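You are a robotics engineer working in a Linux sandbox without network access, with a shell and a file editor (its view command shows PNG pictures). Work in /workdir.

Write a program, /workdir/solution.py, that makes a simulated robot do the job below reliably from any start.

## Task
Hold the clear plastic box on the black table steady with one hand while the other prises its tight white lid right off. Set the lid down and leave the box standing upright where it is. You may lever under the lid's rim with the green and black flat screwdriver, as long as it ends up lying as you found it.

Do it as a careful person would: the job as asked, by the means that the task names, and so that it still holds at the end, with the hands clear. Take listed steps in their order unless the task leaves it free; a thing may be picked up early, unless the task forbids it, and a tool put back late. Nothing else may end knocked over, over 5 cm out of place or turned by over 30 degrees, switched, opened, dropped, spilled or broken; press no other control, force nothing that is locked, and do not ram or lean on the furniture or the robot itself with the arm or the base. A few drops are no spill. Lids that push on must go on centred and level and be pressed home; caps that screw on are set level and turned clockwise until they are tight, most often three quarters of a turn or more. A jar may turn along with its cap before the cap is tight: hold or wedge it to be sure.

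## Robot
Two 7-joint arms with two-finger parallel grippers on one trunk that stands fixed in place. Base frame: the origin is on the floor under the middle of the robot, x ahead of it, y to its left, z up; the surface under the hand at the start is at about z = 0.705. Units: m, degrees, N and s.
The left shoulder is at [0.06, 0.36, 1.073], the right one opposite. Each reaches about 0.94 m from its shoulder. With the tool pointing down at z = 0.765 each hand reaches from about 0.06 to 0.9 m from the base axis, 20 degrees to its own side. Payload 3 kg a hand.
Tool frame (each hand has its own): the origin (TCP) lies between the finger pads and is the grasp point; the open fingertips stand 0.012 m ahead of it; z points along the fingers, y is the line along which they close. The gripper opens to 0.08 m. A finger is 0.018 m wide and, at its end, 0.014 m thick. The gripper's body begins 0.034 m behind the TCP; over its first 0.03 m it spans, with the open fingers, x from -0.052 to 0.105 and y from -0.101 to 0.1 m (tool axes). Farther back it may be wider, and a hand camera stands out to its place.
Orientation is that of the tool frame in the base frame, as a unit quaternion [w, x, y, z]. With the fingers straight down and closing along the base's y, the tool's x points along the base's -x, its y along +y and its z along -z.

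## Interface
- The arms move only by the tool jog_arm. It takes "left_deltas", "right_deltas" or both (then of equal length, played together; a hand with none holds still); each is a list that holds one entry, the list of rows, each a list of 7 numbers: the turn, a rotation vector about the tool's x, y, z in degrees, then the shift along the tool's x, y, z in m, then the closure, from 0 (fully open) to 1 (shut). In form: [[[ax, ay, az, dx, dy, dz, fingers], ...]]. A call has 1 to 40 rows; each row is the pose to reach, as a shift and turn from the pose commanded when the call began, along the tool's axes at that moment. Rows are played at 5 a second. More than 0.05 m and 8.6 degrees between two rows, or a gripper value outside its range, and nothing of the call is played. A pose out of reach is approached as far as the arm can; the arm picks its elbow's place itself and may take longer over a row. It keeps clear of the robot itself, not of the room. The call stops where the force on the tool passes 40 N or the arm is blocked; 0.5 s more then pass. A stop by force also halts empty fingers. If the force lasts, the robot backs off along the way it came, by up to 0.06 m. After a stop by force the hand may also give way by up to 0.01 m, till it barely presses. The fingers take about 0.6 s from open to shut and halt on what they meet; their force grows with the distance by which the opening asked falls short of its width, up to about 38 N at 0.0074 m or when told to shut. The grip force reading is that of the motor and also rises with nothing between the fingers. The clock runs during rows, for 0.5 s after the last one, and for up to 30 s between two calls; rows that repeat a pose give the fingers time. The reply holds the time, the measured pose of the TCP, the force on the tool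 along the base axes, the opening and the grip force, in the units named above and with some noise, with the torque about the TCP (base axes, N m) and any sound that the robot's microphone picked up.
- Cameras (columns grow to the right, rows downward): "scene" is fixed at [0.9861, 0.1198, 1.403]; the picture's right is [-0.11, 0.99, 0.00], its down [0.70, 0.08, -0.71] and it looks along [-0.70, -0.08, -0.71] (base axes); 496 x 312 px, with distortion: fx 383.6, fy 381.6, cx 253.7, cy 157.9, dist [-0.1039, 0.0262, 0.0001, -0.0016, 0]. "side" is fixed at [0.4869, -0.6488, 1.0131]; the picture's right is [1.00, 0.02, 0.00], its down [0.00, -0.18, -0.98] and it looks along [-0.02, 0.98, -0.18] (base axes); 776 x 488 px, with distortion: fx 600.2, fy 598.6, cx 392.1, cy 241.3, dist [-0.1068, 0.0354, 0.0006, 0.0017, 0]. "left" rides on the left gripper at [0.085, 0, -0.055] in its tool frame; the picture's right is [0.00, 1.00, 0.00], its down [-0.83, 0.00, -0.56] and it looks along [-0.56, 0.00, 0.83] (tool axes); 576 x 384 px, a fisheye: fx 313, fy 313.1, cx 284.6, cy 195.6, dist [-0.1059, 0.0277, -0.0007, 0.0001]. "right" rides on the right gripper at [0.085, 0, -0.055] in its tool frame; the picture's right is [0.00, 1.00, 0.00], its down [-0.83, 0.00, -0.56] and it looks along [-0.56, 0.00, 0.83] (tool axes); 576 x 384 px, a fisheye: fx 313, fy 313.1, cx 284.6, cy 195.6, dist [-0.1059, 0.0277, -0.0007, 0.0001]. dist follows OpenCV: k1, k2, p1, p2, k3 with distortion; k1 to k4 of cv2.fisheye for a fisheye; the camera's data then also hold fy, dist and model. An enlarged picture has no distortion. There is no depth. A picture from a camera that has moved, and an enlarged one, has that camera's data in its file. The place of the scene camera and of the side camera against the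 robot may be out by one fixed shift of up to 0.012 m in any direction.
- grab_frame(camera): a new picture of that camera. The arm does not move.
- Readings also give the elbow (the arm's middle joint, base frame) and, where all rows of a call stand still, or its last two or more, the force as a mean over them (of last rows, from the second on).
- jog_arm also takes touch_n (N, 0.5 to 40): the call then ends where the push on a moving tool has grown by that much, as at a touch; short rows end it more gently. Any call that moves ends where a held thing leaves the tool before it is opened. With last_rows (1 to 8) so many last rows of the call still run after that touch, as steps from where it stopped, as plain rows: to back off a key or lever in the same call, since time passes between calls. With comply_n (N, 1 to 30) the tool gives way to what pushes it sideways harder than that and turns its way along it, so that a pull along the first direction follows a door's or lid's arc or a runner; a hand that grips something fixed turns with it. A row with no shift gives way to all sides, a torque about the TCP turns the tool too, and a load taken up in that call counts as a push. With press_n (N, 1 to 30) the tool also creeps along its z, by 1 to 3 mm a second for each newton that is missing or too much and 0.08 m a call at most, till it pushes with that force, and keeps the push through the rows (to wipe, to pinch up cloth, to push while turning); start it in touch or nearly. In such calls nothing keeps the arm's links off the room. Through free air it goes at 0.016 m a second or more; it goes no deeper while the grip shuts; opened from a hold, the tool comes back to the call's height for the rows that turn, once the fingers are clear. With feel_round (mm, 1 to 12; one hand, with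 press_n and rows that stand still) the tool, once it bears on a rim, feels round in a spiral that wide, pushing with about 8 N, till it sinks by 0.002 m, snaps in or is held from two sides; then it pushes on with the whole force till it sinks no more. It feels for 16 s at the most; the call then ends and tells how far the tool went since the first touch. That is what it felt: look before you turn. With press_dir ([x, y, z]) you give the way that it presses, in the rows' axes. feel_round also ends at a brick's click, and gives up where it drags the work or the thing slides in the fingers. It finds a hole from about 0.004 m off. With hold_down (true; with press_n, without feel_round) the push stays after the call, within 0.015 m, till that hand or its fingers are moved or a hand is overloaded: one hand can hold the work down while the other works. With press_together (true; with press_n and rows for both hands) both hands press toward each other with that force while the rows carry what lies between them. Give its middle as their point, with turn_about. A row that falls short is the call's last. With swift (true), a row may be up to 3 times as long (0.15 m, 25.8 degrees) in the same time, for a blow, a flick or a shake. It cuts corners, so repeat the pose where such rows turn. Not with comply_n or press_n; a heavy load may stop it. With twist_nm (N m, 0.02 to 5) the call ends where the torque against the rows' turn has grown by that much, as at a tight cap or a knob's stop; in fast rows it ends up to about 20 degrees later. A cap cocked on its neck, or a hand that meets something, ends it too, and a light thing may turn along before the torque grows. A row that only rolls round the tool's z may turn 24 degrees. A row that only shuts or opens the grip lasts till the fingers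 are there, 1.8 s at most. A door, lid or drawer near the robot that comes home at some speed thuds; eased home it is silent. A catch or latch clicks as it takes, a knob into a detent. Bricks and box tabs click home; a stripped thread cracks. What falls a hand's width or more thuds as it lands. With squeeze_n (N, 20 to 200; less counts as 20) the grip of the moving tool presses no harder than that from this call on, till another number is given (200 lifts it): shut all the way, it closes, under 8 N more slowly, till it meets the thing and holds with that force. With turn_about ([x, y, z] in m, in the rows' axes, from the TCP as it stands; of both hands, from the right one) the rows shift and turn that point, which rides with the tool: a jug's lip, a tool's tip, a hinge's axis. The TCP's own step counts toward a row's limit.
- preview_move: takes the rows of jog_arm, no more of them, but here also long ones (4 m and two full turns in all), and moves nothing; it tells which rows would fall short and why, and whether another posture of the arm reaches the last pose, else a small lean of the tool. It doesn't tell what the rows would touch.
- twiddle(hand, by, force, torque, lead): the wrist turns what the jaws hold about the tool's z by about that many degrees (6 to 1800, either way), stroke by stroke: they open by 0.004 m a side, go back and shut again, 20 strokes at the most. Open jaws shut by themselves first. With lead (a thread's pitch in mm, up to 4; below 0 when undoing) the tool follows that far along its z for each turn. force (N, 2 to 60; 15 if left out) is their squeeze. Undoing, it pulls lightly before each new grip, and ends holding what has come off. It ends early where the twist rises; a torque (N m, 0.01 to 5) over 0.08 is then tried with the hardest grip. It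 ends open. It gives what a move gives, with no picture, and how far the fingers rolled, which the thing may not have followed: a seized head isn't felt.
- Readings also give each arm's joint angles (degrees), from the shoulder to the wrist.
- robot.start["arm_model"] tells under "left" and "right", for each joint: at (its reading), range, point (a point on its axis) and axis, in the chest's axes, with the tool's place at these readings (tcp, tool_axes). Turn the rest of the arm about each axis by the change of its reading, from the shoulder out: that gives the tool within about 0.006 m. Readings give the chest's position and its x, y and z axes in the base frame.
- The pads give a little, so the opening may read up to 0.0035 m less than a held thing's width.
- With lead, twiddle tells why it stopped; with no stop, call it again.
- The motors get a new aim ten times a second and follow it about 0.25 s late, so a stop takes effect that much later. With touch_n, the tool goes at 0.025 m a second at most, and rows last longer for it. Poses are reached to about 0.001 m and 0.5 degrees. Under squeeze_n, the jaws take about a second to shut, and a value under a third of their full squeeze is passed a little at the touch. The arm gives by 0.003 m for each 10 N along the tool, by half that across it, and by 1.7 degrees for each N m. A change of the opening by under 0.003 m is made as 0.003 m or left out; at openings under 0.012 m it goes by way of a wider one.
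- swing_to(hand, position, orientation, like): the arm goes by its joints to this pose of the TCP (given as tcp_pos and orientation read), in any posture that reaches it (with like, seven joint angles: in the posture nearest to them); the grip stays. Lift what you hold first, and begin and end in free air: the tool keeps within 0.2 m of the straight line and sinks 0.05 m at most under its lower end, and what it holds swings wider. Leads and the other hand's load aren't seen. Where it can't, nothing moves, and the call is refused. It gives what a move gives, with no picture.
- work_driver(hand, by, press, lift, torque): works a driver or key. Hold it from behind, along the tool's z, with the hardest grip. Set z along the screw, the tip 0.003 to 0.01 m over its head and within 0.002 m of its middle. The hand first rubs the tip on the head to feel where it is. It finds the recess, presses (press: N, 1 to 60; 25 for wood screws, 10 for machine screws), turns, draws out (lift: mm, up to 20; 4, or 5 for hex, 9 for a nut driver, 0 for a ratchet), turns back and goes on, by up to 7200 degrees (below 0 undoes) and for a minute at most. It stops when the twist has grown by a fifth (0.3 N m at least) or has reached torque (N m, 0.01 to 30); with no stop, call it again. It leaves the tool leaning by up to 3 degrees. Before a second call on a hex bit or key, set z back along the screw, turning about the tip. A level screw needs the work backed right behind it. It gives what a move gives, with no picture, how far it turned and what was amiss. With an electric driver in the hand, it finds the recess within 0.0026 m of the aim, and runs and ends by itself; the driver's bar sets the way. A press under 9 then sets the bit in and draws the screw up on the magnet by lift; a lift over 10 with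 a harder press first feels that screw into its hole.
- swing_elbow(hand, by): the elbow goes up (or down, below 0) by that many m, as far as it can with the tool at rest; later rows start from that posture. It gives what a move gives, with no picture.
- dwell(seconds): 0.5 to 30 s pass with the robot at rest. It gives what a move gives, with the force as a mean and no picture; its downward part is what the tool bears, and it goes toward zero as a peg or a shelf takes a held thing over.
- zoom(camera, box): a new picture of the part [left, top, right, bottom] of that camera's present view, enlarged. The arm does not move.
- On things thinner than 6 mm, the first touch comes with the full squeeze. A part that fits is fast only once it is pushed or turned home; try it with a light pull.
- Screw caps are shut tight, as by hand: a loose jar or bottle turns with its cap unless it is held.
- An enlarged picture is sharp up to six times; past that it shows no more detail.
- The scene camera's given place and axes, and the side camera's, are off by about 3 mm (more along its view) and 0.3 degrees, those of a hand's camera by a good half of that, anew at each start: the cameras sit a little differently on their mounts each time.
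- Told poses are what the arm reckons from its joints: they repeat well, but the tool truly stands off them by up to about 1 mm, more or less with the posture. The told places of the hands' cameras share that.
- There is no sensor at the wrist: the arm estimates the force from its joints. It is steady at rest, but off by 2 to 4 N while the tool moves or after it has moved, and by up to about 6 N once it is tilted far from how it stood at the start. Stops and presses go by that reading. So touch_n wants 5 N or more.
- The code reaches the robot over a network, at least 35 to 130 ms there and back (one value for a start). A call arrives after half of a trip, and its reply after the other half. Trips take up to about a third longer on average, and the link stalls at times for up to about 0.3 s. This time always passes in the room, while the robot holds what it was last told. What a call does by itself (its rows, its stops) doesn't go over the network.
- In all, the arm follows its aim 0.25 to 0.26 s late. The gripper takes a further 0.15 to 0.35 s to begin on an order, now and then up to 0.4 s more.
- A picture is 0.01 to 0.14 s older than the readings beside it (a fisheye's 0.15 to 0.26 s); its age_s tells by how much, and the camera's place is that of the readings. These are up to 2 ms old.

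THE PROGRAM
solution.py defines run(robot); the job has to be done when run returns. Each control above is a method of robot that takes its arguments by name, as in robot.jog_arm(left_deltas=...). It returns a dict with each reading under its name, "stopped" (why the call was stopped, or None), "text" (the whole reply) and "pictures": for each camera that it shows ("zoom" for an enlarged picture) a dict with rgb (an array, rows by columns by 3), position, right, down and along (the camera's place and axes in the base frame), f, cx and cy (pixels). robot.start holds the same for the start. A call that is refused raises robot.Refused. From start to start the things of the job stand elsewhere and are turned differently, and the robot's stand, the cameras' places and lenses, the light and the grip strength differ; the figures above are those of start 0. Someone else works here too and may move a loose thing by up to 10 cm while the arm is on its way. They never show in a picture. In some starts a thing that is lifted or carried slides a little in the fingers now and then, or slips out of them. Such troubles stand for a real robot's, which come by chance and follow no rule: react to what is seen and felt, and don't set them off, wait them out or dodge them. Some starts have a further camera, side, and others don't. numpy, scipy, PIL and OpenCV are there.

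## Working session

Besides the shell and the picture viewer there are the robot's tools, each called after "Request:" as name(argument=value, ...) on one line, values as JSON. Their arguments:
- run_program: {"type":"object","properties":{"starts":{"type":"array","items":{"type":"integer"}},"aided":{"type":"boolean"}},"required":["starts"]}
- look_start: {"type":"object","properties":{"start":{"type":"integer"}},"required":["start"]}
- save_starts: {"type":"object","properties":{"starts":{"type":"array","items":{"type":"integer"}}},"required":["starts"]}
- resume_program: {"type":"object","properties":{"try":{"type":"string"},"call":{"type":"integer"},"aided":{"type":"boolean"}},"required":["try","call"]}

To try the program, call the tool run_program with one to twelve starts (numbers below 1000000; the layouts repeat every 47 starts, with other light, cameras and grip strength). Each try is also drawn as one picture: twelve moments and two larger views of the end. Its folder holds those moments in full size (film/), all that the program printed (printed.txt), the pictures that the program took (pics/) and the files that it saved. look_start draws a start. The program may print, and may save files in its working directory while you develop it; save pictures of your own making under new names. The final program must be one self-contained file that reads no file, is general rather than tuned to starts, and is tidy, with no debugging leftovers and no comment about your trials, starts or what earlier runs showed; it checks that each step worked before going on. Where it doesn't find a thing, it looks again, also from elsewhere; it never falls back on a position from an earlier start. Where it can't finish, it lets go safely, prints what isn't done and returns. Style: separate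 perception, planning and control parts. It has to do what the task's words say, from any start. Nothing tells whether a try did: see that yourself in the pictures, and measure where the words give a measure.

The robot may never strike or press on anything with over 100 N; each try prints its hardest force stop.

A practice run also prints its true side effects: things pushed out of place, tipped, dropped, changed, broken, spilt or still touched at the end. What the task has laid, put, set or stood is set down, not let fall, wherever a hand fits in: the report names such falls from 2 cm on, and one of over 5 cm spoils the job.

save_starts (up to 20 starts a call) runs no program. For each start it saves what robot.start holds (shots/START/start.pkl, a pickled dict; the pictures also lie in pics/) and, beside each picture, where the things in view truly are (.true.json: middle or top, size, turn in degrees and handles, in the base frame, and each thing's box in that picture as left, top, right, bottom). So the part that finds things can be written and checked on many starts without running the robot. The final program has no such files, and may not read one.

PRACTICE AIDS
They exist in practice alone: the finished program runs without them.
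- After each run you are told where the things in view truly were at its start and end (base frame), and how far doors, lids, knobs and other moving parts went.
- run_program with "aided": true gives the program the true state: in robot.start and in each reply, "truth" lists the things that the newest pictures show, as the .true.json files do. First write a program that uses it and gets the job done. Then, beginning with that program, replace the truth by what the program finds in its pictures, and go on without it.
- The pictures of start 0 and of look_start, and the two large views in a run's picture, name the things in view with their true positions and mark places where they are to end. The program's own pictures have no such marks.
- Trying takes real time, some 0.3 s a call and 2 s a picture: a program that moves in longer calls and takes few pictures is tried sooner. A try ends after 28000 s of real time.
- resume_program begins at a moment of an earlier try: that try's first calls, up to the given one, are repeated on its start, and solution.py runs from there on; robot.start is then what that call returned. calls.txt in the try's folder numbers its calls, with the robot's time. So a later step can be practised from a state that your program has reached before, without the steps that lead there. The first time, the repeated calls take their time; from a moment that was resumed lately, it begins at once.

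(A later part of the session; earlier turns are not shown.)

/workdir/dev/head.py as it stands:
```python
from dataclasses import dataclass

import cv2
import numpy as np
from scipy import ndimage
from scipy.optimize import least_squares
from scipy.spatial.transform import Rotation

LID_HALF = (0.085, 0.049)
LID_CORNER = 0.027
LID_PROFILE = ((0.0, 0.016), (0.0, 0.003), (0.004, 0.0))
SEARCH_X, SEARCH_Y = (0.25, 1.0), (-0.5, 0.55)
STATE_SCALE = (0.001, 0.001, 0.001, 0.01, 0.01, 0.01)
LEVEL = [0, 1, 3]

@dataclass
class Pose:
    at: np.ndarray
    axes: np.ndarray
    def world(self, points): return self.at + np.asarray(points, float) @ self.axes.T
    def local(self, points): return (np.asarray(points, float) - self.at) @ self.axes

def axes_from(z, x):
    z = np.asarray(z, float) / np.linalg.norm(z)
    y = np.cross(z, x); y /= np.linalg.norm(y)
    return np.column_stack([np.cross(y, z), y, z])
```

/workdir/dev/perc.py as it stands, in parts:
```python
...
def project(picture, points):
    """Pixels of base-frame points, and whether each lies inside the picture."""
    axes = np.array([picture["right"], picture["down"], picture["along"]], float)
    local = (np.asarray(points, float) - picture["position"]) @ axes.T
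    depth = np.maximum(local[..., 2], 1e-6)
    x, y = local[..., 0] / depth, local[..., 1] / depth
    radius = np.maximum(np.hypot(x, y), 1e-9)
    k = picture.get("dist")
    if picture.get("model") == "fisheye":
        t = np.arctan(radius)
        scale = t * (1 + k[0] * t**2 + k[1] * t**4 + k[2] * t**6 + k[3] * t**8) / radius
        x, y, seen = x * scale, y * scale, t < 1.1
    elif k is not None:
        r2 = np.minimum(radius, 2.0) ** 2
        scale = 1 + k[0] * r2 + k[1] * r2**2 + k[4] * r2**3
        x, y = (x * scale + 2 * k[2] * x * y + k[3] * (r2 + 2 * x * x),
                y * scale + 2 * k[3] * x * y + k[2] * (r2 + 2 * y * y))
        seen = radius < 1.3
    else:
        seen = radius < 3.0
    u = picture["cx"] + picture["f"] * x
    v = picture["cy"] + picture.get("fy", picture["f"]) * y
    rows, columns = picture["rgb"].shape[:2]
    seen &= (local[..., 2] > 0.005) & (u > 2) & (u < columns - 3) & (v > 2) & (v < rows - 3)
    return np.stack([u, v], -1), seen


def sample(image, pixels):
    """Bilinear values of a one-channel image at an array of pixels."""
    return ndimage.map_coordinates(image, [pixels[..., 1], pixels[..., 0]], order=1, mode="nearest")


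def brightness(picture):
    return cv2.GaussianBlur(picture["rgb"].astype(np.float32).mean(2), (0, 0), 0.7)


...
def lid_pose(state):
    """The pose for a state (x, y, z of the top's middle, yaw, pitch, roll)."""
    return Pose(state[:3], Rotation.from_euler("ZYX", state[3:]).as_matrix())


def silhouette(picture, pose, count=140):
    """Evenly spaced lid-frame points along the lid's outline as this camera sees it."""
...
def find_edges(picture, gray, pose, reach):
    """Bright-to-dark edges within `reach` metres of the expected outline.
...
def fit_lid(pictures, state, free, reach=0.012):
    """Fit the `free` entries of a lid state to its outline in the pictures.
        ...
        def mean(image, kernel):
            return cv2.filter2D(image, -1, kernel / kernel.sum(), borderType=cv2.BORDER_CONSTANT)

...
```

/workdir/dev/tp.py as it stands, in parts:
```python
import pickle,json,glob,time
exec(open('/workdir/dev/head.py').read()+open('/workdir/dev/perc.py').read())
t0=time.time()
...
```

View /workdir/m.png

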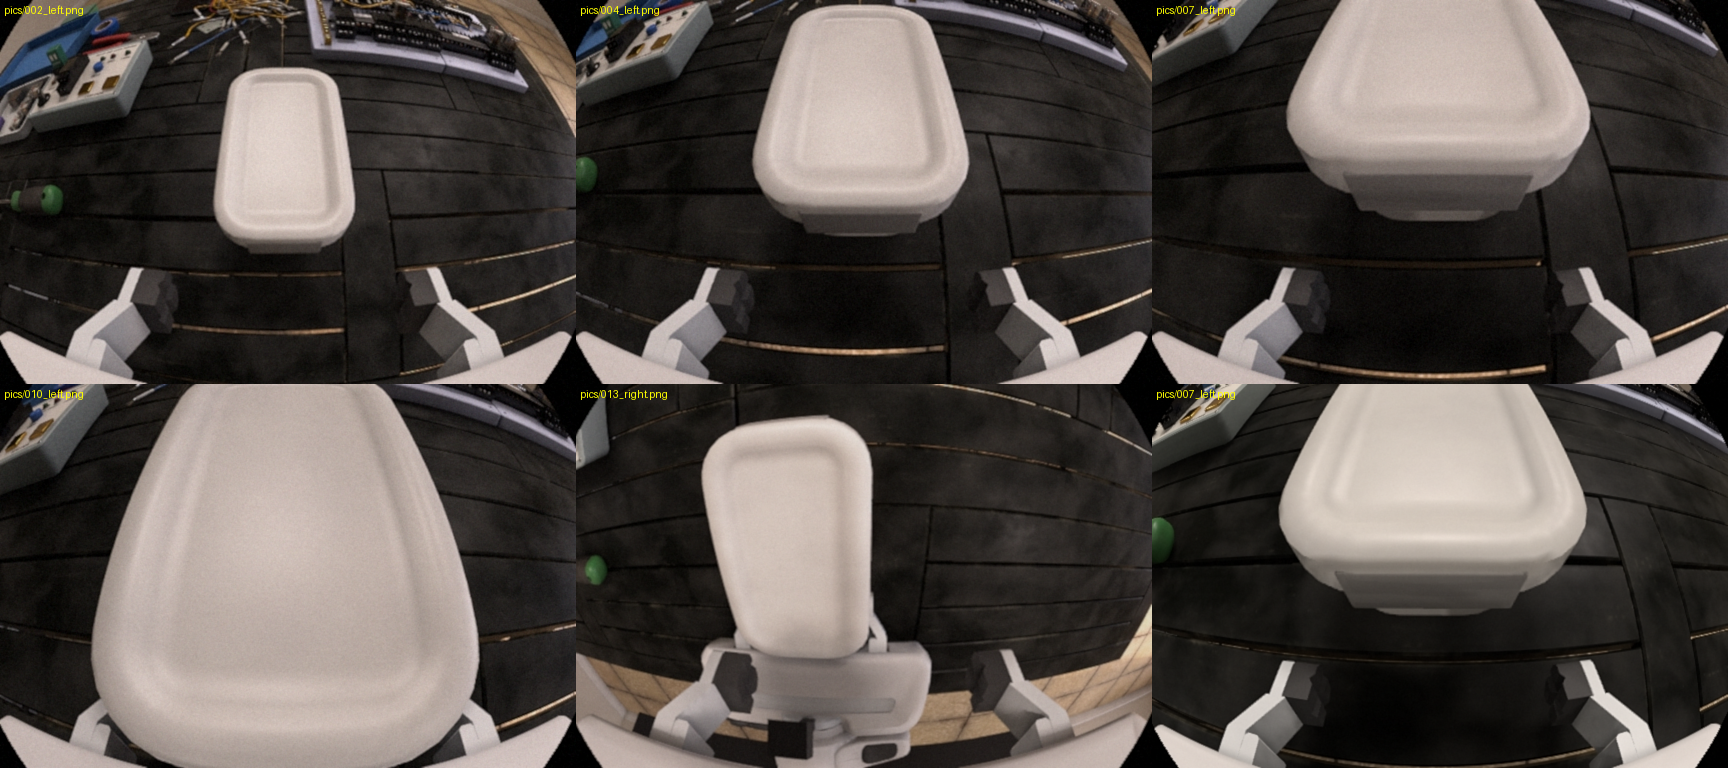

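```bash
cd /workdir; cat > dev/cal.py <<'EOF'
import pickle,json,glob,time
exec(open('/workdir/dev/head.py').read()+open('/workdir/dev/perc.py').read())
np.set_printoptions(precision=2,suppress=True,linewidth=170)
D=[]
for s in (4,7,9,22,30,13):
    k=pickle.load(open(f'runs/011_start{s}/keep.pkl','rb'))
    c=[t for t in k['look'][1]['truth'] if t['name']=='lid'][0]['centre']
    D.append((s,np.array([c[0],c[1],0.773,0,0,0]),[k[n][0] for n in ('look','mid','low')]))
def shifted(p,d):
    q=dict(p); q['position']=p['position']+d[0]*p['right']+d[1]*p['down']+d[2]*p['along']; return q
def setshape(v):
    global LID_HALF,LID_CORNER,LID_PROFILE
    LID_HALF=(v[0],v[1]); LID_CORNER=v[2]; LID_PROFILE=((0,v[3]),(v[4],v[5]),(v[6],0.0005))
def edges(p,st,w):
    pts,e,n,m,_=find_edges(p,brightness(p),lid_pose(st),w)
    ok=~((pts[:,0]<-0.07)&(np.abs(pts[:,1])<0.036)&(pts[:,2]<-0.008))
    return e[ok],m[ok]
def dist(p,st,e):
    px=project(p,lid_pose(st).world(silhouette(p,lid_pose(st),600)))[0].astype(np.float32)
    return np.array([-cv2.pointPolygonTest(px,(float(a),float(b)),True) for a,b in e])
v=np.r_[[85,49,27,16,0,3,4],np.zeros(18)]
for w in (0.004,0.002):
    setshape(v[:7]/1000)
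    E=[[edges(shifted(p,v[7+3*i:10+3*i]/1000),st,w) for p in ps] for i,(s,st,ps) in enumerate(D)]
    def f(v):
        setshape(v[:7]/1000)
        return np.concatenate([dist(shifted(p,v[7+3*i:10+3*i]/1000),st,e)*m*1000 for i,(s,st,ps) in enumerate(D) for p,(e,m) in zip(ps,E[i])]+[v[7:]*0.3])
    r=least_squares(f,v,loss='cauchy',f_scale=0.5,diff_step=None,x_scale=1,max_nfev=12,jac=lambda v:np.column_stack([(f(v+0.1*e)-f(v-0.1*e))/0.2 for e in np.eye(len(v))]))
    v=r.x; print(v[:7],v[7:].reshape(-1,3),np.median(abs(r.fun)),np.percentile(abs(r.fun),90))
setshape(v[:7]/1000)
ims=[]
for i in (5,1):
  s,st,ps=D[i]
  for p in ps:
    q=shifted(p,v[7+3*i:10+3*i]/1000); im=cv2.resize(p['rgb'],None,fx=2,fy=2,interpolation=cv2.INTER_CUBIC)
    for u in project(q,lid_pose(st).world(silhouette(q,lid_pose(st))))[0]: cv2.circle(im,tuple(int(a) for a in u*2+1),1,(255,0,0),-1)
    ims.append(im[:560,240:900])
cv2.imwrite('m.png',np.vstack([np.hstack(ims[:3]),np.hstack(ims[3:])])[...,::-1])
# finger symmetry
for s,st,ps in D:
    out=[]
    for p in ps:
        g=brightness(p); best=[]
        for rows in (slice(262,310),slice(310,380)):
            G=g[rows]; cs=np.arange(275,295,0.25); x=np.arange(110,230) if rows.start<300 else np.arange(130,270)
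            sc=[np.corrcoef(*[np.array([np.interp(c+sg*x,np.arange(576),r) for r in G]).ravel() for sg in(1,-1)])[0,1] for c in cs]
            best.append((cs[np.argmax(sc)]-p['cx'],round(max(sc),2)))
        out.append(best)
    print(s,np.array(out).reshape(3,4).ravel())
EOF
python3 dev/cal.py
```

```text
[84.81 48.26 29.57 20.46 -0.63  2.89  2.51] [[ 0.96 -1.25 -1.71]
 [ 2.16 -1.48  1.15]
 [-0.6   0.03 -0.5 ]
 [ 1.75  0.84  3.03]
 [ 0.4  -0.11 -1.21]
 [ 0.46  3.45  0.7 ]] 0.19806622948525293 0.7891270669303081
[84.9  48.16 29.66 20.8  -0.73  2.65  2.09] [[ 0.95 -1.36 -1.95]
 [ 2.16 -1.62  0.9 ]
 [-0.61 -0.04 -0.76]
 [ 1.76  0.68  2.82]
 [ 0.39 -0.2  -1.49]
 [ 0.49  3.64  0.38]] 0.20414526536030686 0.8182597752070054
4 [0.9  0.96 0.9  0.9  0.9  0.97 0.9  0.95 0.9  0.98 0.9  0.95]
7 [0.4  0.96 0.65 0.97 0.4  0.98 0.65 0.96 0.4  0.98 0.65 0.97]
9 [0.65 0.96 0.65 0.95 0.65 0.98 0.65 0.93 0.65 0.98 0.65 0.94]
22 [-1.85  0.97 -1.35  0.96 -1.85  0.98 -1.35  0.94 -1.85  0.98 -1.35  0.95]
30 [1.4  0.97 1.4  0.91 1.4  0.98 1.15 0.95 1.4  0.98 1.4  0.95]
13 [-0.35  0.9   0.15  0.94 -0.1   0.98  0.15  0.91 -0.1   0.97  0.15  0.88]
```

View /workdir/m.png

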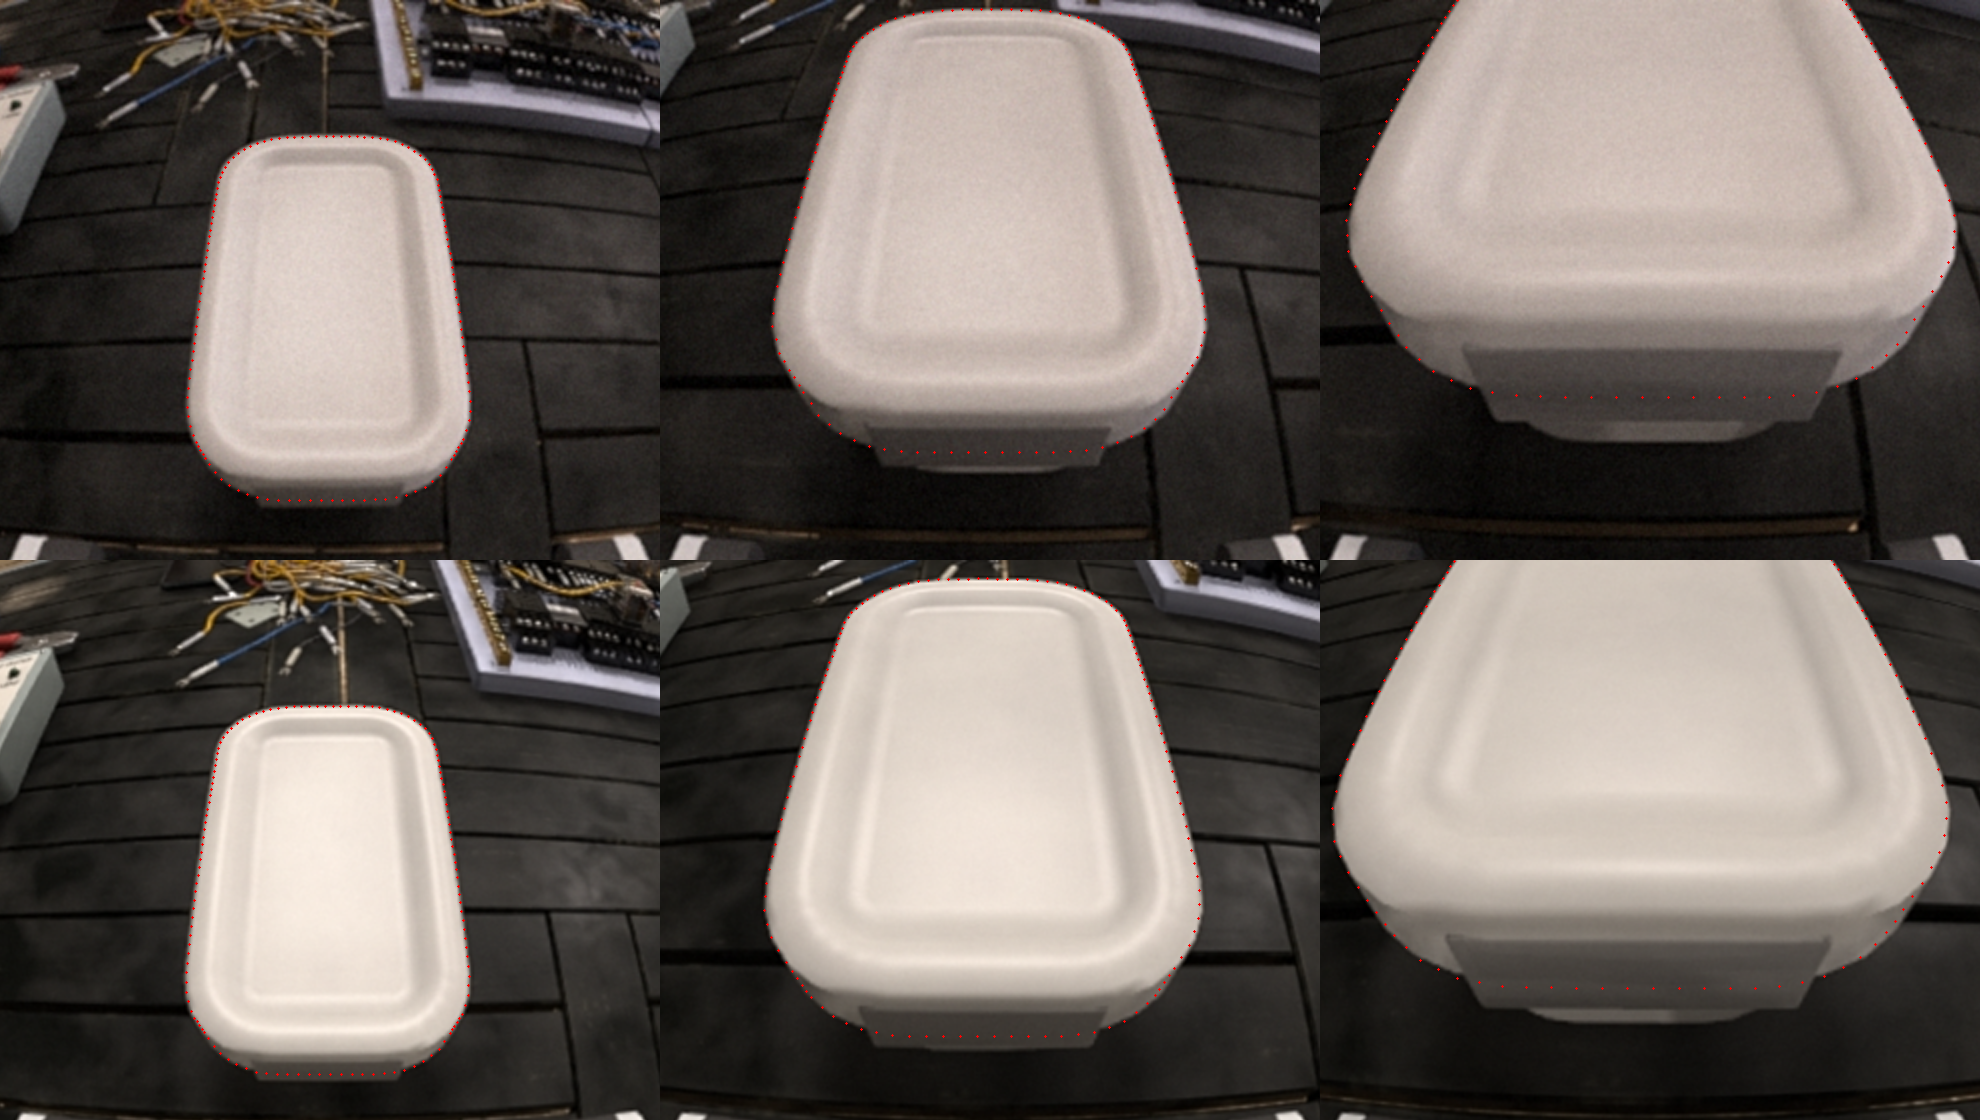

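```bash
cd /workdir; sed -i 's/^LID_HALF.*/LID_HALF = (0.085, 0.0485)/; s/^LID_CORNER.*/LID_CORNER = 0.030/; s/^LID_PROFILE.*/LID_PROFILE = ((0.0, 0.020), (0.0, 0.003), (0.002, 0.0005))/' dev/head.py; cat > dev/cal2.py <<'EOF'
import pickle,json,glob,time
exec(open('/workdir/dev/head.py').read()+open('/workdir/dev/perc.py').read())
np.set_printoptions(precision=2,suppress=True,linewidth=170)
def sym(p):
    G=brightness(p)[262:380]; cs=np.arange(275,295,0.25); x=np.arange(110,260)
    sc=[np.corrcoef(*[np.array([np.interp(c+sg*x,np.arange(576),r) for r in G]).ravel() for sg in(1,-1)])[0,1] for c in cs]
    return cs[np.argmax(sc)]
for s in (4,7,9,22,30,13):
    k=pickle.load(open(f'runs/011_start{s}/keep.pkl','rb'))
    print(s)
    for n in ('look','mid','low','grip'):
        p,o=k[n]; c=[t for t in o['truth'] if t['name']=='lid'][0]['centre']
        q=o['left_orientation']; T=Pose(np.array(o['left_tcp_pos']),Rotation.from_quat([*q[1:],q[0]]).as_matrix())
        st,sh=fit_lid([p],[c[0],c[1],0.773,0,0,0],LEVEL,0.006)
        st2,sh2=fit_lid([p],[c[0],c[1],0.773,0,0,0],[0,1,2,3],0.006)
        u=project(p,T.world([0.005,0,0]))[0][0]
        print('  ',n,'cam',T.local(p['position'])*1000,'finger px off %.2f'%(sym(p)-u),'err',(st[:2]-c[:2])*1000,'yaw %.2f q %.2f'%(np.degrees(st[3]),sh),'zfree',(st2[:3]-[c[0],c[1],0.773])*1000,'near end y in tool %.2f'%(T.local(lid_pose(st).world([-0.055,0,0]))[1]*1000))
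EOF
python3 dev/cal2.py
```

```text
4Traceback (most recent call last):
  File "/workdir/dev/cal2.py", line 13, in <module>
    q=o['left_orientation']; T=Pose(np.array(o['left_tcp_pos']),Rotation.from_quat([*q[1:],q[0]]).as_matrix())
      ~^^^^^^^^^^^^^^^^^^^^
KeyError: 'left_orientation'
```

```bash
cd /workdir; cat runs/011_start7/pics/007_left.json | head -c 900; echo; head -12 runs/011_start7/calls.txt | cut -c1-200; python3 - <<'EOF'
import pickle
exec(open('/workdir/dev/head.py').read()+open('/workdir/dev/perc.py').read())
np.set_printoptions(precision=2,suppress=True,linewidth=170)
k=pickle.load(open(f'runs/011_start7/keep.pkl','rb')); print({a:str(b)[:300] for a,b in k['low'][1].items()})
def sym(p):
    G=brightness(p)[262:380]; cs=np.arange(275,295,0.25); x=np.arange(110,260)
    sc=[np.corrcoef(*[np.array([np.interp(c+sg*x,np.arange(576),r) for r in G]).ravel() for sg in(1,-1)])[0,1] for c in cs]
    return cs[np.argmax(sc)],max(sc)
for s in (4,7,9,22,30,13):
    o=pickle.load(open(f'shots/{s}/start.pkl','rb')); p=o['pictures']['left']
    q=o['left_orientation']; T=Pose(np.array(o['left_tcp_pos']),Rotation.from_quat([*q[1:],q[0]]).as_matrix())
    u=project(p,T.world([[0.005,0,0]]))[0][0,0]
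    k=pickle.load(open(f'runs/011_start{s}/keep.pkl','rb'))
    print(s,T.local(p['position'])*1000,T.axes.T@p['along']*100,'cx',p['cx'],'proj %.2f'%u,'sym',sym(k['low'][0]))
    for n in ('look','mid','low','grip'):
        p,o=k[n]; c=[t for t in o['truth'] if t['name']=='lid'][0]['centre']
        st,sh=fit_lid([p],[c[0],c[1],0.773,0,0,0],LEVEL,0.006)
        st2,sh2=fit_lid([p],[c[0],c[1],0.773,0,0,0],[0,1,2,3],0.006)
        print('  ',n,'err',(st[:2]-c[:2])*1000,'yaw %.2f q %.2f'%(np.degrees(st[3]),sh),'zfree',(st2[:3]-[c[0],c[1],0.773])*1000,'near y - cam y %.2f'%((lid_pose(st).world([-0.055,0,0])-p['position'])[1]*1000))
EOF
```

```text
{"position": [0.5559, 0.0005, 0.8345], "right": [0.0006, -1.0, 0.0042], "down": [-0.8851, -0.0024, -0.4654], "along": [0.4655, -0.0034, -0.8851], "f": 313.0, "cx": 284.6, "cy": 195.6, "fy": 313.1, "dist": [-0.1059, 0.0277, -0.0007, 0.0001], "model": "fisheye", "age_s": 0.181}
1 3.5 s swing_to
2 3.6 s grab_frame
3 4.8 s jog_arm
4 4.9 s grab_frame
5 6.0 s jog_arm
6 6.1 s grab_frame
7 8.9 s jog_arm
8 10.6 s jog_arm
9 10.7 s grab_frame
10 15.1 s swing_to
11 15.2 s grab_frame
12 16.6 s jog_arm
{'stopped': 'None', 'text': 'taken', 'taken': '', 'truth': "[{'name': 'lidded parts box', 'centre': [0.68, 0.0, 0.735], 'size': [0.162, 0.09, 0.061], 'yaw': -180.0, 'tilt': 0, 'foot_top_z': [0.705, 0.766]}, {'name': 'lid', 'centre': [0.68, 0.0, 0.764], 'size': [0.17, 0.098, 0.017], 'yaw': -180.0, 'tilt': 0, 'foot_top_z': [0.756, 0.773]}, {'name': 'flat screw"}
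4 [ 84.9   -0.33 -54.4 ] [-56.31   0.04  82.64] cx 284.6 proj 285.63 sym (np.float64(285.75), np.float64(0.9617935966449395))
   look err [-3.39  1.94] yaw 0.41 q 0.89 zfree [-1.13  1.92 -1.78] near y - cam y 0.64
   mid err [-4.35  0.77] yaw 0.19 q 0.83 zfree [-1.04  0.77 -1.58] near y - cam y -0.21
   low err [-0.61  0.25] yaw -0.36 q 0.54 zfree [-0.48  0.76 -1.47] near y - cam y 0.49
   grip err [ 0.41 -0.77] yaw 0.18 q 0.41 zfree [-0.73  0.45 -1.93] near y - cam y -1.04
7 [ 85.11  -0.73 -54.33] [-56.27   0.16  82.67] cx 284.6 proj 286.85 sym (np.float64(285.25), np.float64(0.9739508390532379))
   look err [-1.54  2.5 ] yaw 0.27 q 0.90 zfree [-3.65  2.49  1.82] near y - cam y 1.64
   mid err [-2.09  2.01] yaw 0.33 q 0.89 zfree [-5.32  1.99  1.45] near y - cam y 0.99
   low err [-2.35  1.99] yaw 0.21 q 0.53 zfree [-2.4   2.    0.84] near y - cam y 1.30
   grip err [-3.28  1.49] yaw 1.24 q 0.66 zfree [-2.57  1.43  1.46] near y - cam y -1.10
9 [ 85.1  -0.6 -54.5] [-56.28  -0.09  82.66] cx 284.6 proj 286.95 sym (np.float64(285.5), np.float64(0.9550577294181579))
   look err [-1.97 -0.76] yaw -0.20 q 0.91 zfree [-1.91 -0.76 -0.07] near y - cam y -0.77
   mid err [-0.33 -0.51] yaw -0.19 q 0.90 zfree [-3.34 -0.51  1.  ] near y - cam y -1.43
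   low err [ 0.57 -0.73] yaw -0.29 q 0.54 zfree [ 0.57 -0.71  0.44] near y - cam y -1.65
   grip err [ 0.79 -0.77] yaw -0.50 q 0.66 zfree [ 0.86 -0.77  0.17] near y - cam y -0.69
22 [ 85.1   -0.53 -54.5 ] [-56.21  -0.    82.71] cx 284.6 proj 286.31 sym (np.float64(283.0), np.float64(0.9627043245287531))
   look err [3.06 0.91] yaw 0.50 q 0.56 zfree [-1.25  1.96  3.85] near y - cam y -0.57
   mid err [ 2.71 -0.33] yaw 0.16 q 0.55 zfree [-1.82  1.7   3.7 ] near y - cam y -0.78
   low err [-1.58 -0.98] yaw -3.46 q 0.31 zfree [-0.95  1.45  3.31] near y - cam y 2.04
   grip err [-1.   -1.25] yaw 0.25 q 0.33 zfree [-1.07  1.46  3.38] near y - cam y -1.90
30 [ 84.9  -0.9 -54.8] [-56.25   0.14  82.68] cx 284.6 proj 286.99 sym (np.float64(286.25), np.float64(0.9669170243167622))
   look err [-1.43  1.65] yaw 0.20 q 0.95 zfree [-0.12  1.66 -0.88] near y - cam y 0.96
   mid err [-2.83  0.34] yaw 0.11 q 0.83 zfree [ 0.09  0.34 -0.73] near y - cam y -1.16
   low err [ 0.16 -0.22] yaw 0.14 q 0.54 zfree [ 0.15 -0.24 -0.67] near y - cam y -1.65
   grip err [ 1.06 -0.29] yaw -0.15 q 0.66 zfree [ 0.45 -0.22 -0.9 ] near y - cam y -0.55
13 [ 84.8   -0.29 -54.8 ] [-56.28  -0.21  82.66] cx 284.6 proj 286.27 sym (np.float64(284.5), np.float64(0.9191857058479407))
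   look err [ 6.42 -0.24] yaw 0.35 q 0.57 zfree [2.57 0.7  3.53] near y - cam y -1.48
   mid err [ 5.04 -1.1 ] yaw 0.04 q 0.56 zfree [1.97 0.42 2.71] near y - cam y -1.84
   low err [2.91 2.05] yaw 3.70 q 0.34 zfree [2.48 0.07 2.57] near y - cam y -2.40
   grip err [1.88 2.01] yaw 0.18 q 0.36 zfree [ 2.18 -0.08  2.74] near y - cam y 1.44
```

```bash
cd /workdir; python3 - <<'EOF'
import pickle
exec(open('/workdir/dev/head.py').read()+open('/workdir/dev/perc.py').read())
np.set_printoptions(precision=1,suppress=True,linewidth=170)
def sym(p):
    G=brightness(p)[300:380]; cs=np.arange(270,300,0.25); x=np.arange(130,260)
    sc=[np.corrcoef(*[np.array([np.interp(c+sg*x,np.arange(576),r) for r in G]).ravel() for sg in(1,-1)])[0,1] for c in cs]
    return cs[np.argmax(sc)],max(sc)
for h in ('left','right'):
  R=[]
  for s in range(36):
    o=pickle.load(open(f'shots/{s}/start.pkl','rb')); p=o['pictures'][h]
    q=o[h+'_orientation']; T=Pose(np.array(o[h+'_tcp_pos']),Rotation.from_quat([*q[1:],q[0]]).as_matrix())
    u=project(p,T.world([[0.005,0,0]]))[0][0,0]
    c,sc=sym(p)
    R.append((c-u,sc*10,p['cx'],p['f'],*(T.local(p['position'])*1000)))
  R=np.array(R); print(h); print(R.T[:2]); print(R.mean(0),R.std(0))
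EOF
```

```text
left
[[ 3.8 -3.4 -0.1  9.4 -0.1 -4.3 -3.9 -1.3 -6.4 -0.7 -1.6 -3.  -0.7  1.2  0.9  1.5 -3.2 -0.8 -0.7  0.9 -1.2 -3.7 -3.1 -2.5 -0.3 -2.3  0.1 -4.5  0.5 -0.2 -0.5  1.2  2.
   4.3 -2.9 -1.7]
 [ 5.3  2.6  5.   3.4  1.6  3.7  5.7  5.2  3.1  3.2  2.1  3.1  3.7  3.9  4.2  2.1  3.2  5.1  2.3  4.7  5.   4.   5.4  4.   2.9  4.1  3.1  2.5  4.4  4.4  3.9  0.7  6.1
   3.1  3.   3.1]]
[ -0.8   3.7 284.6 313.   85.1  -0.6 -54.7] [2.9 1.2 0.  0.  0.1 0.2 0.2]
right
[[  5.  -13.5   9.5 -13.1   3.    8.9   0.9  -2.8  16.  -13.3 -13.8  16.4  13.9   9.8 -13.   15.5   7.2  16.  -13.4   6.1   0.3   3.4   6.7   9.2  13.5  11.5 -13.4
   16.5 -12.7   9.6  -3.3 -13.8   3.5  14.   10.5  16.2]
 [  5.5  -1.2   1.4   1.8   3.1   3.1   4.    1.2   0.7  -1.4   2.3  -0.4  -0.1   0.9   0.2   0.    1.9   0.9  -0.1   2.1   0.1   0.2   0.5   1.8  -0.6  -0.3  -0.5
    1.9  -0.3   0.5   0.3   0.9   0.8   0.5   0.3  -0.3]]
[  3.3   0.9 284.6 313.   85.9   0.4 -55.3] [10.9  1.4  0.   0.   0.2  0.2  0.1]
```

```bash
cd /workdir; python3 - <<'EOF'
import pickle
exec(open('/workdir/dev/head.py').read()+open('/workdir/dev/perc.py').read())
ims=[]
for s in (4,7,22,13):
    o=pickle.load(open(f'shots/{s}/start.pkl','rb')); p=o['pictures']['left']
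    q=o['left_orientation']; T=Pose(np.array(o['left_tcp_pos']),Rotation.from_quat([*q[1:],q[0]]).as_matrix())
    u=project(p,T.world([[0.009,sg*y,z] for sg in(-1,1) for y,z in((0.054,0.012),(0.040,0.012),(0.054,0),(0.054,-0.005))]))[0]
    k=pickle.load(open(f'runs/011_start{s}/keep.pkl','rb'))
    im=cv2.resize(k['mid'][0]['rgb'],None,fx=5,fy=5,interpolation=cv2.INTER_CUBIC)
    for a in u: cv2.circle(im,tuple(int(b) for b in a*5+2),3,(255,0,0),-1)
    ims.append(np.hstack([im[250*5:350*5,90*5:190*5],im[250*5:350*5,380*5:480*5]]))
print(u)
cv2.imwrite('m.png',np.vstack([np.hstack(ims[:2]),np.hstack(ims[2:])])[...,::-1])
EOF
```

```text
[[135.29554209 265.75084187]
 [169.25264551 268.96936306]
 [125.09565806 290.66735857]
 [120.77433925 301.85213655]
 [436.52739027 265.31218773]
 [402.79220838 268.61560654]
 [446.7950639  290.14581384]
 [451.14222886 301.29179331]]
```

View /workdir/m.png

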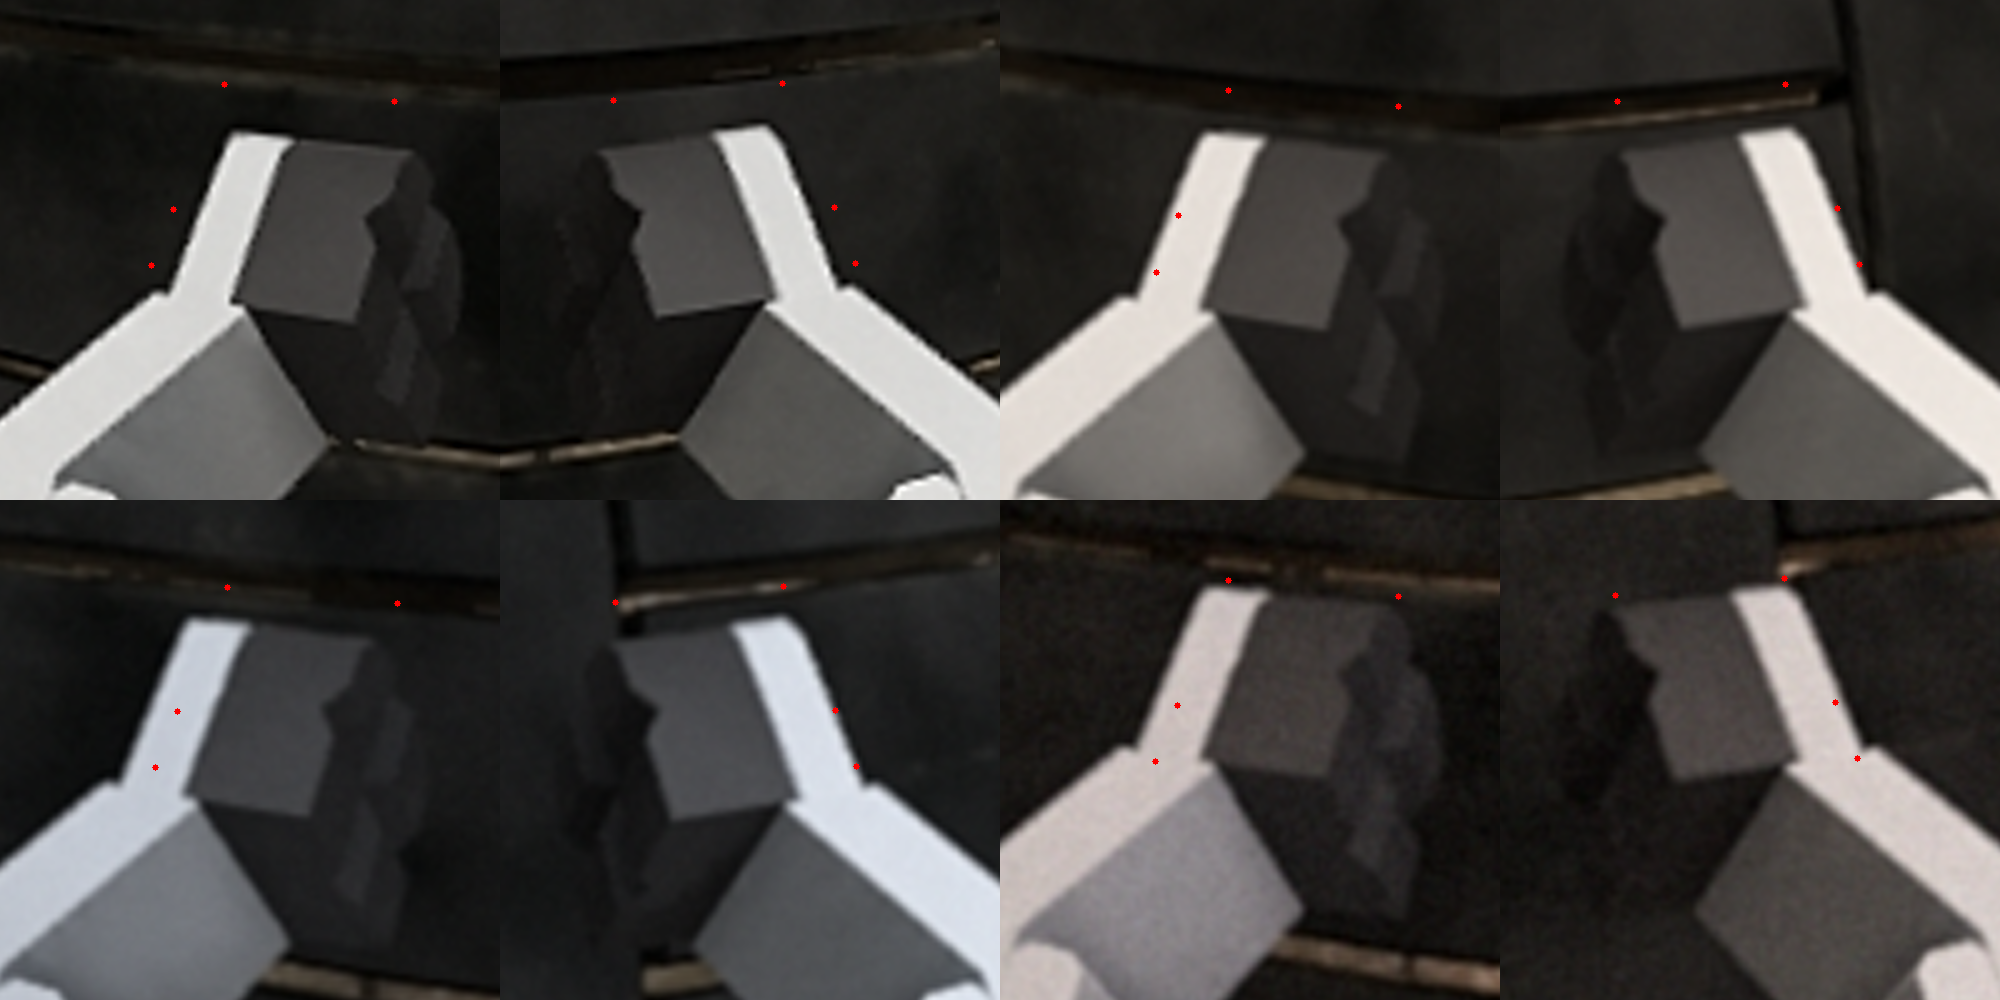

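```bash
cd /workdir; cat > dev/cal3.py <<'EOF'
import pickle,time
exec(open('/workdir/dev/head.py').read()+open('/workdir/dev/perc.py').read())
np.set_printoptions(precision=2,suppress=True,linewidth=170)
def camera_offset(picture, tool, TIP):
    y, z = np.meshgrid(np.linspace(TIP[1]-0.0015, TIP[2]+0.0015, 15), np.linspace(TIP[3]-0.010, TIP[3]+0.0015, 24))
    white = ((y > TIP[1]) & (y < TIP[2]) & (z < TIP[3])).ravel()
    weight = np.tile(np.where(white, 1 / white.sum(), -1 / (~white).sum()), 2)
    points = tool.world(np.vstack([np.column_stack([np.full(y.size, TIP[0]), side * y.ravel(), z.ravel()]) for side in (-1, 1)]))
    gray, best = brightness(picture), np.zeros(3)
    grid = np.mgrid[-1:1:9j, -1:1:9j, -1:1:9j].reshape(3, -1).T
    for span in (0.006, 0.002, 0.0006):
        shifts = best + span * grid
        contrast = sample(gray, project(picture, points - shifts[:, None])[0]) @ weight
        best = shifts[np.argmax(contrast)]
    return best, contrast.max()/2
lid={4:[0.95,-1.36,-1.95],7:[2.16,-1.62,0.9],9:[-0.61,-0.04,-0.76],22:[1.76,0.68,2.82],30:[0.39,-0.2,-1.49],13:[0.49,3.64,0.38]}
for TIP in [(0.009,0.0493,0.0537,0.009),(0.009,0.0497,0.054,0.009),(0.0085,0.0495,0.0542,0.009)]:
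  E=[]
  for s in lid:
    o=pickle.load(open(f'shots/{s}/start.pkl','rb')); p=o['pictures']['left']
    q=o['left_orientation']; T=Pose(np.array(o['left_tcp_pos']),Rotation.from_quat([*q[1:],q[0]]).as_matrix())
    k=pickle.load(open(f'runs/011_start{s}/keep.pkl','rb')); A=np.array([p['right'],p['down'],p['along']])
    t=time.time()
    r=[camera_offset(dict(p,rgb=k[n][0]['rgb']),T,TIP) for n in('look','low')]+[camera_offset(p,T,TIP)]
    E.append(A@r[1][0]*1000-lid[s])
    print(s,*[f'{A@a*1000} {b:.0f}' for a,b in r],'lid',lid[s],round(time.time()-t,2))
  print(np.mean(E,0),np.std(E,0))
EOF
python3 dev/cal3.py
```

```text
4 [ 0.01 -1.59 -3.26] 168 [ 0.01 -1.67 -3.14] 148 [ 0.15 -4.57  1.12] 67 lid [0.95, -1.36, -1.95] 0.45
7 [ 0.65 -0.27  1.03] 156 [ 0.65 -0.38  1.19] 139 [ 0.65 -0.48  1.25] 49 lid [2.16, -1.62, 0.9] 0.41
9 [ 0.5   1.03 -2.14] 131 [ 0.65  0.95 -2.02] 125 [ 0.65 -1.17  0.83] 59 lid [-0.61, -0.04, -0.76] 0.44
22 [1.2 0.6 1.8] 156 [1.2 0.6 1.8] 143 [1.35 0.03 2.62] 62 lid [1.76, 0.68, 2.82] 0.43
30 [ 0.15  0.06 -2.13] 135 [ 0.15  0.05 -2.38] 159 [ 0.15 -2.89  1.85] 53 lid [0.39, -0.2, -1.49] 0.43
13 [ 0.64  2.13 -0.19] 132 [ 0.79  2.01 -0.02] 125 [ 0.84  1.96 -0.48] 58 lid [0.49, 3.64, 0.38] 0.44
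[-0.28  0.08 -0.75] [0.89 0.94 0.54]
4 [ 0.01 -1.81 -3.83] 167 [ 0.01 -1.81 -3.83] 147 [ 0.01 -4.79  0.55] 66 lid [0.95, -1.36, -1.95] 0.43
7 [ 0.65 -0.52  0.5 ] 155 [ 0.65 -0.52  0.5 ] 138 [ 0.65 -0.74  0.47] 48 lid [2.16, -1.62, 0.9] 0.44
9 [ 0.5   0.82 -2.71] 130 [ 0.65  0.82 -2.71] 124 [ 0.65 -1.39  0.26] 58 lid [-0.61, -0.04, -0.76] 0.42
22 [1.2  0.46 1.1 ] 154 [1.2  0.38 1.23] 141 [ 1.35 -0.22  1.84] 61 lid [1.76, 0.68, 2.82] 0.46
30 [ 0.15 -0.19 -2.91] 133 [ 0.15 -0.11 -3.04] 157 [ 0.15 -3.14  1.07] 53 lid [0.39, -0.2, -1.49] 0.43
13 [ 0.64  1.91 -0.76] 131 [ 0.79  1.8  -0.59] 124 [ 0.84  1.73 -1.12] 58 lid [0.49, 3.64, 0.38] 0.4
[-0.28 -0.09 -1.39] [0.89 0.97 0.54]
4 [ 0.01 -1.39 -3.55] 169 [ 0.01 -1.39 -3.55] 149 [ 0.   -4.38  0.83] 68 lid [0.95, -1.36, -1.95] 0.39
7 [ 0.65 -0.1   0.78] 158 [ 0.65 -0.19  0.9 ] 140 [ 0.8  -0.23  1.23] 50 lid [2.16, -1.62, 0.9] 0.43
9 [ 0.5   1.23 -2.43] 133 [ 0.5   1.23 -2.43] 127 [ 0.65 -0.98  0.54] 61 lid [-0.61, -0.04, -0.76] 0.41
22 [1.2  0.88 1.38] 158 [1.2  0.77 1.55] 145 [1.35 0.23 2.33] 63 lid [1.76, 0.68, 2.82] 0.4
30 [ 0.15  0.25 -2.49] 136 [ 0.15  0.33 -2.62] 160 [ 0.15 -2.69  1.56] 54 lid [0.39, -0.2, -1.49] 0.39
13 [ 0.64  2.32 -0.48] 134 [ 0.79  2.21 -0.31] 127 [ 0.84  2.16 -0.77] 58 lid [0.49, 3.64, 0.38] 0.39
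[-0.31  0.31 -1.06] [0.85 0.95 0.57]
```

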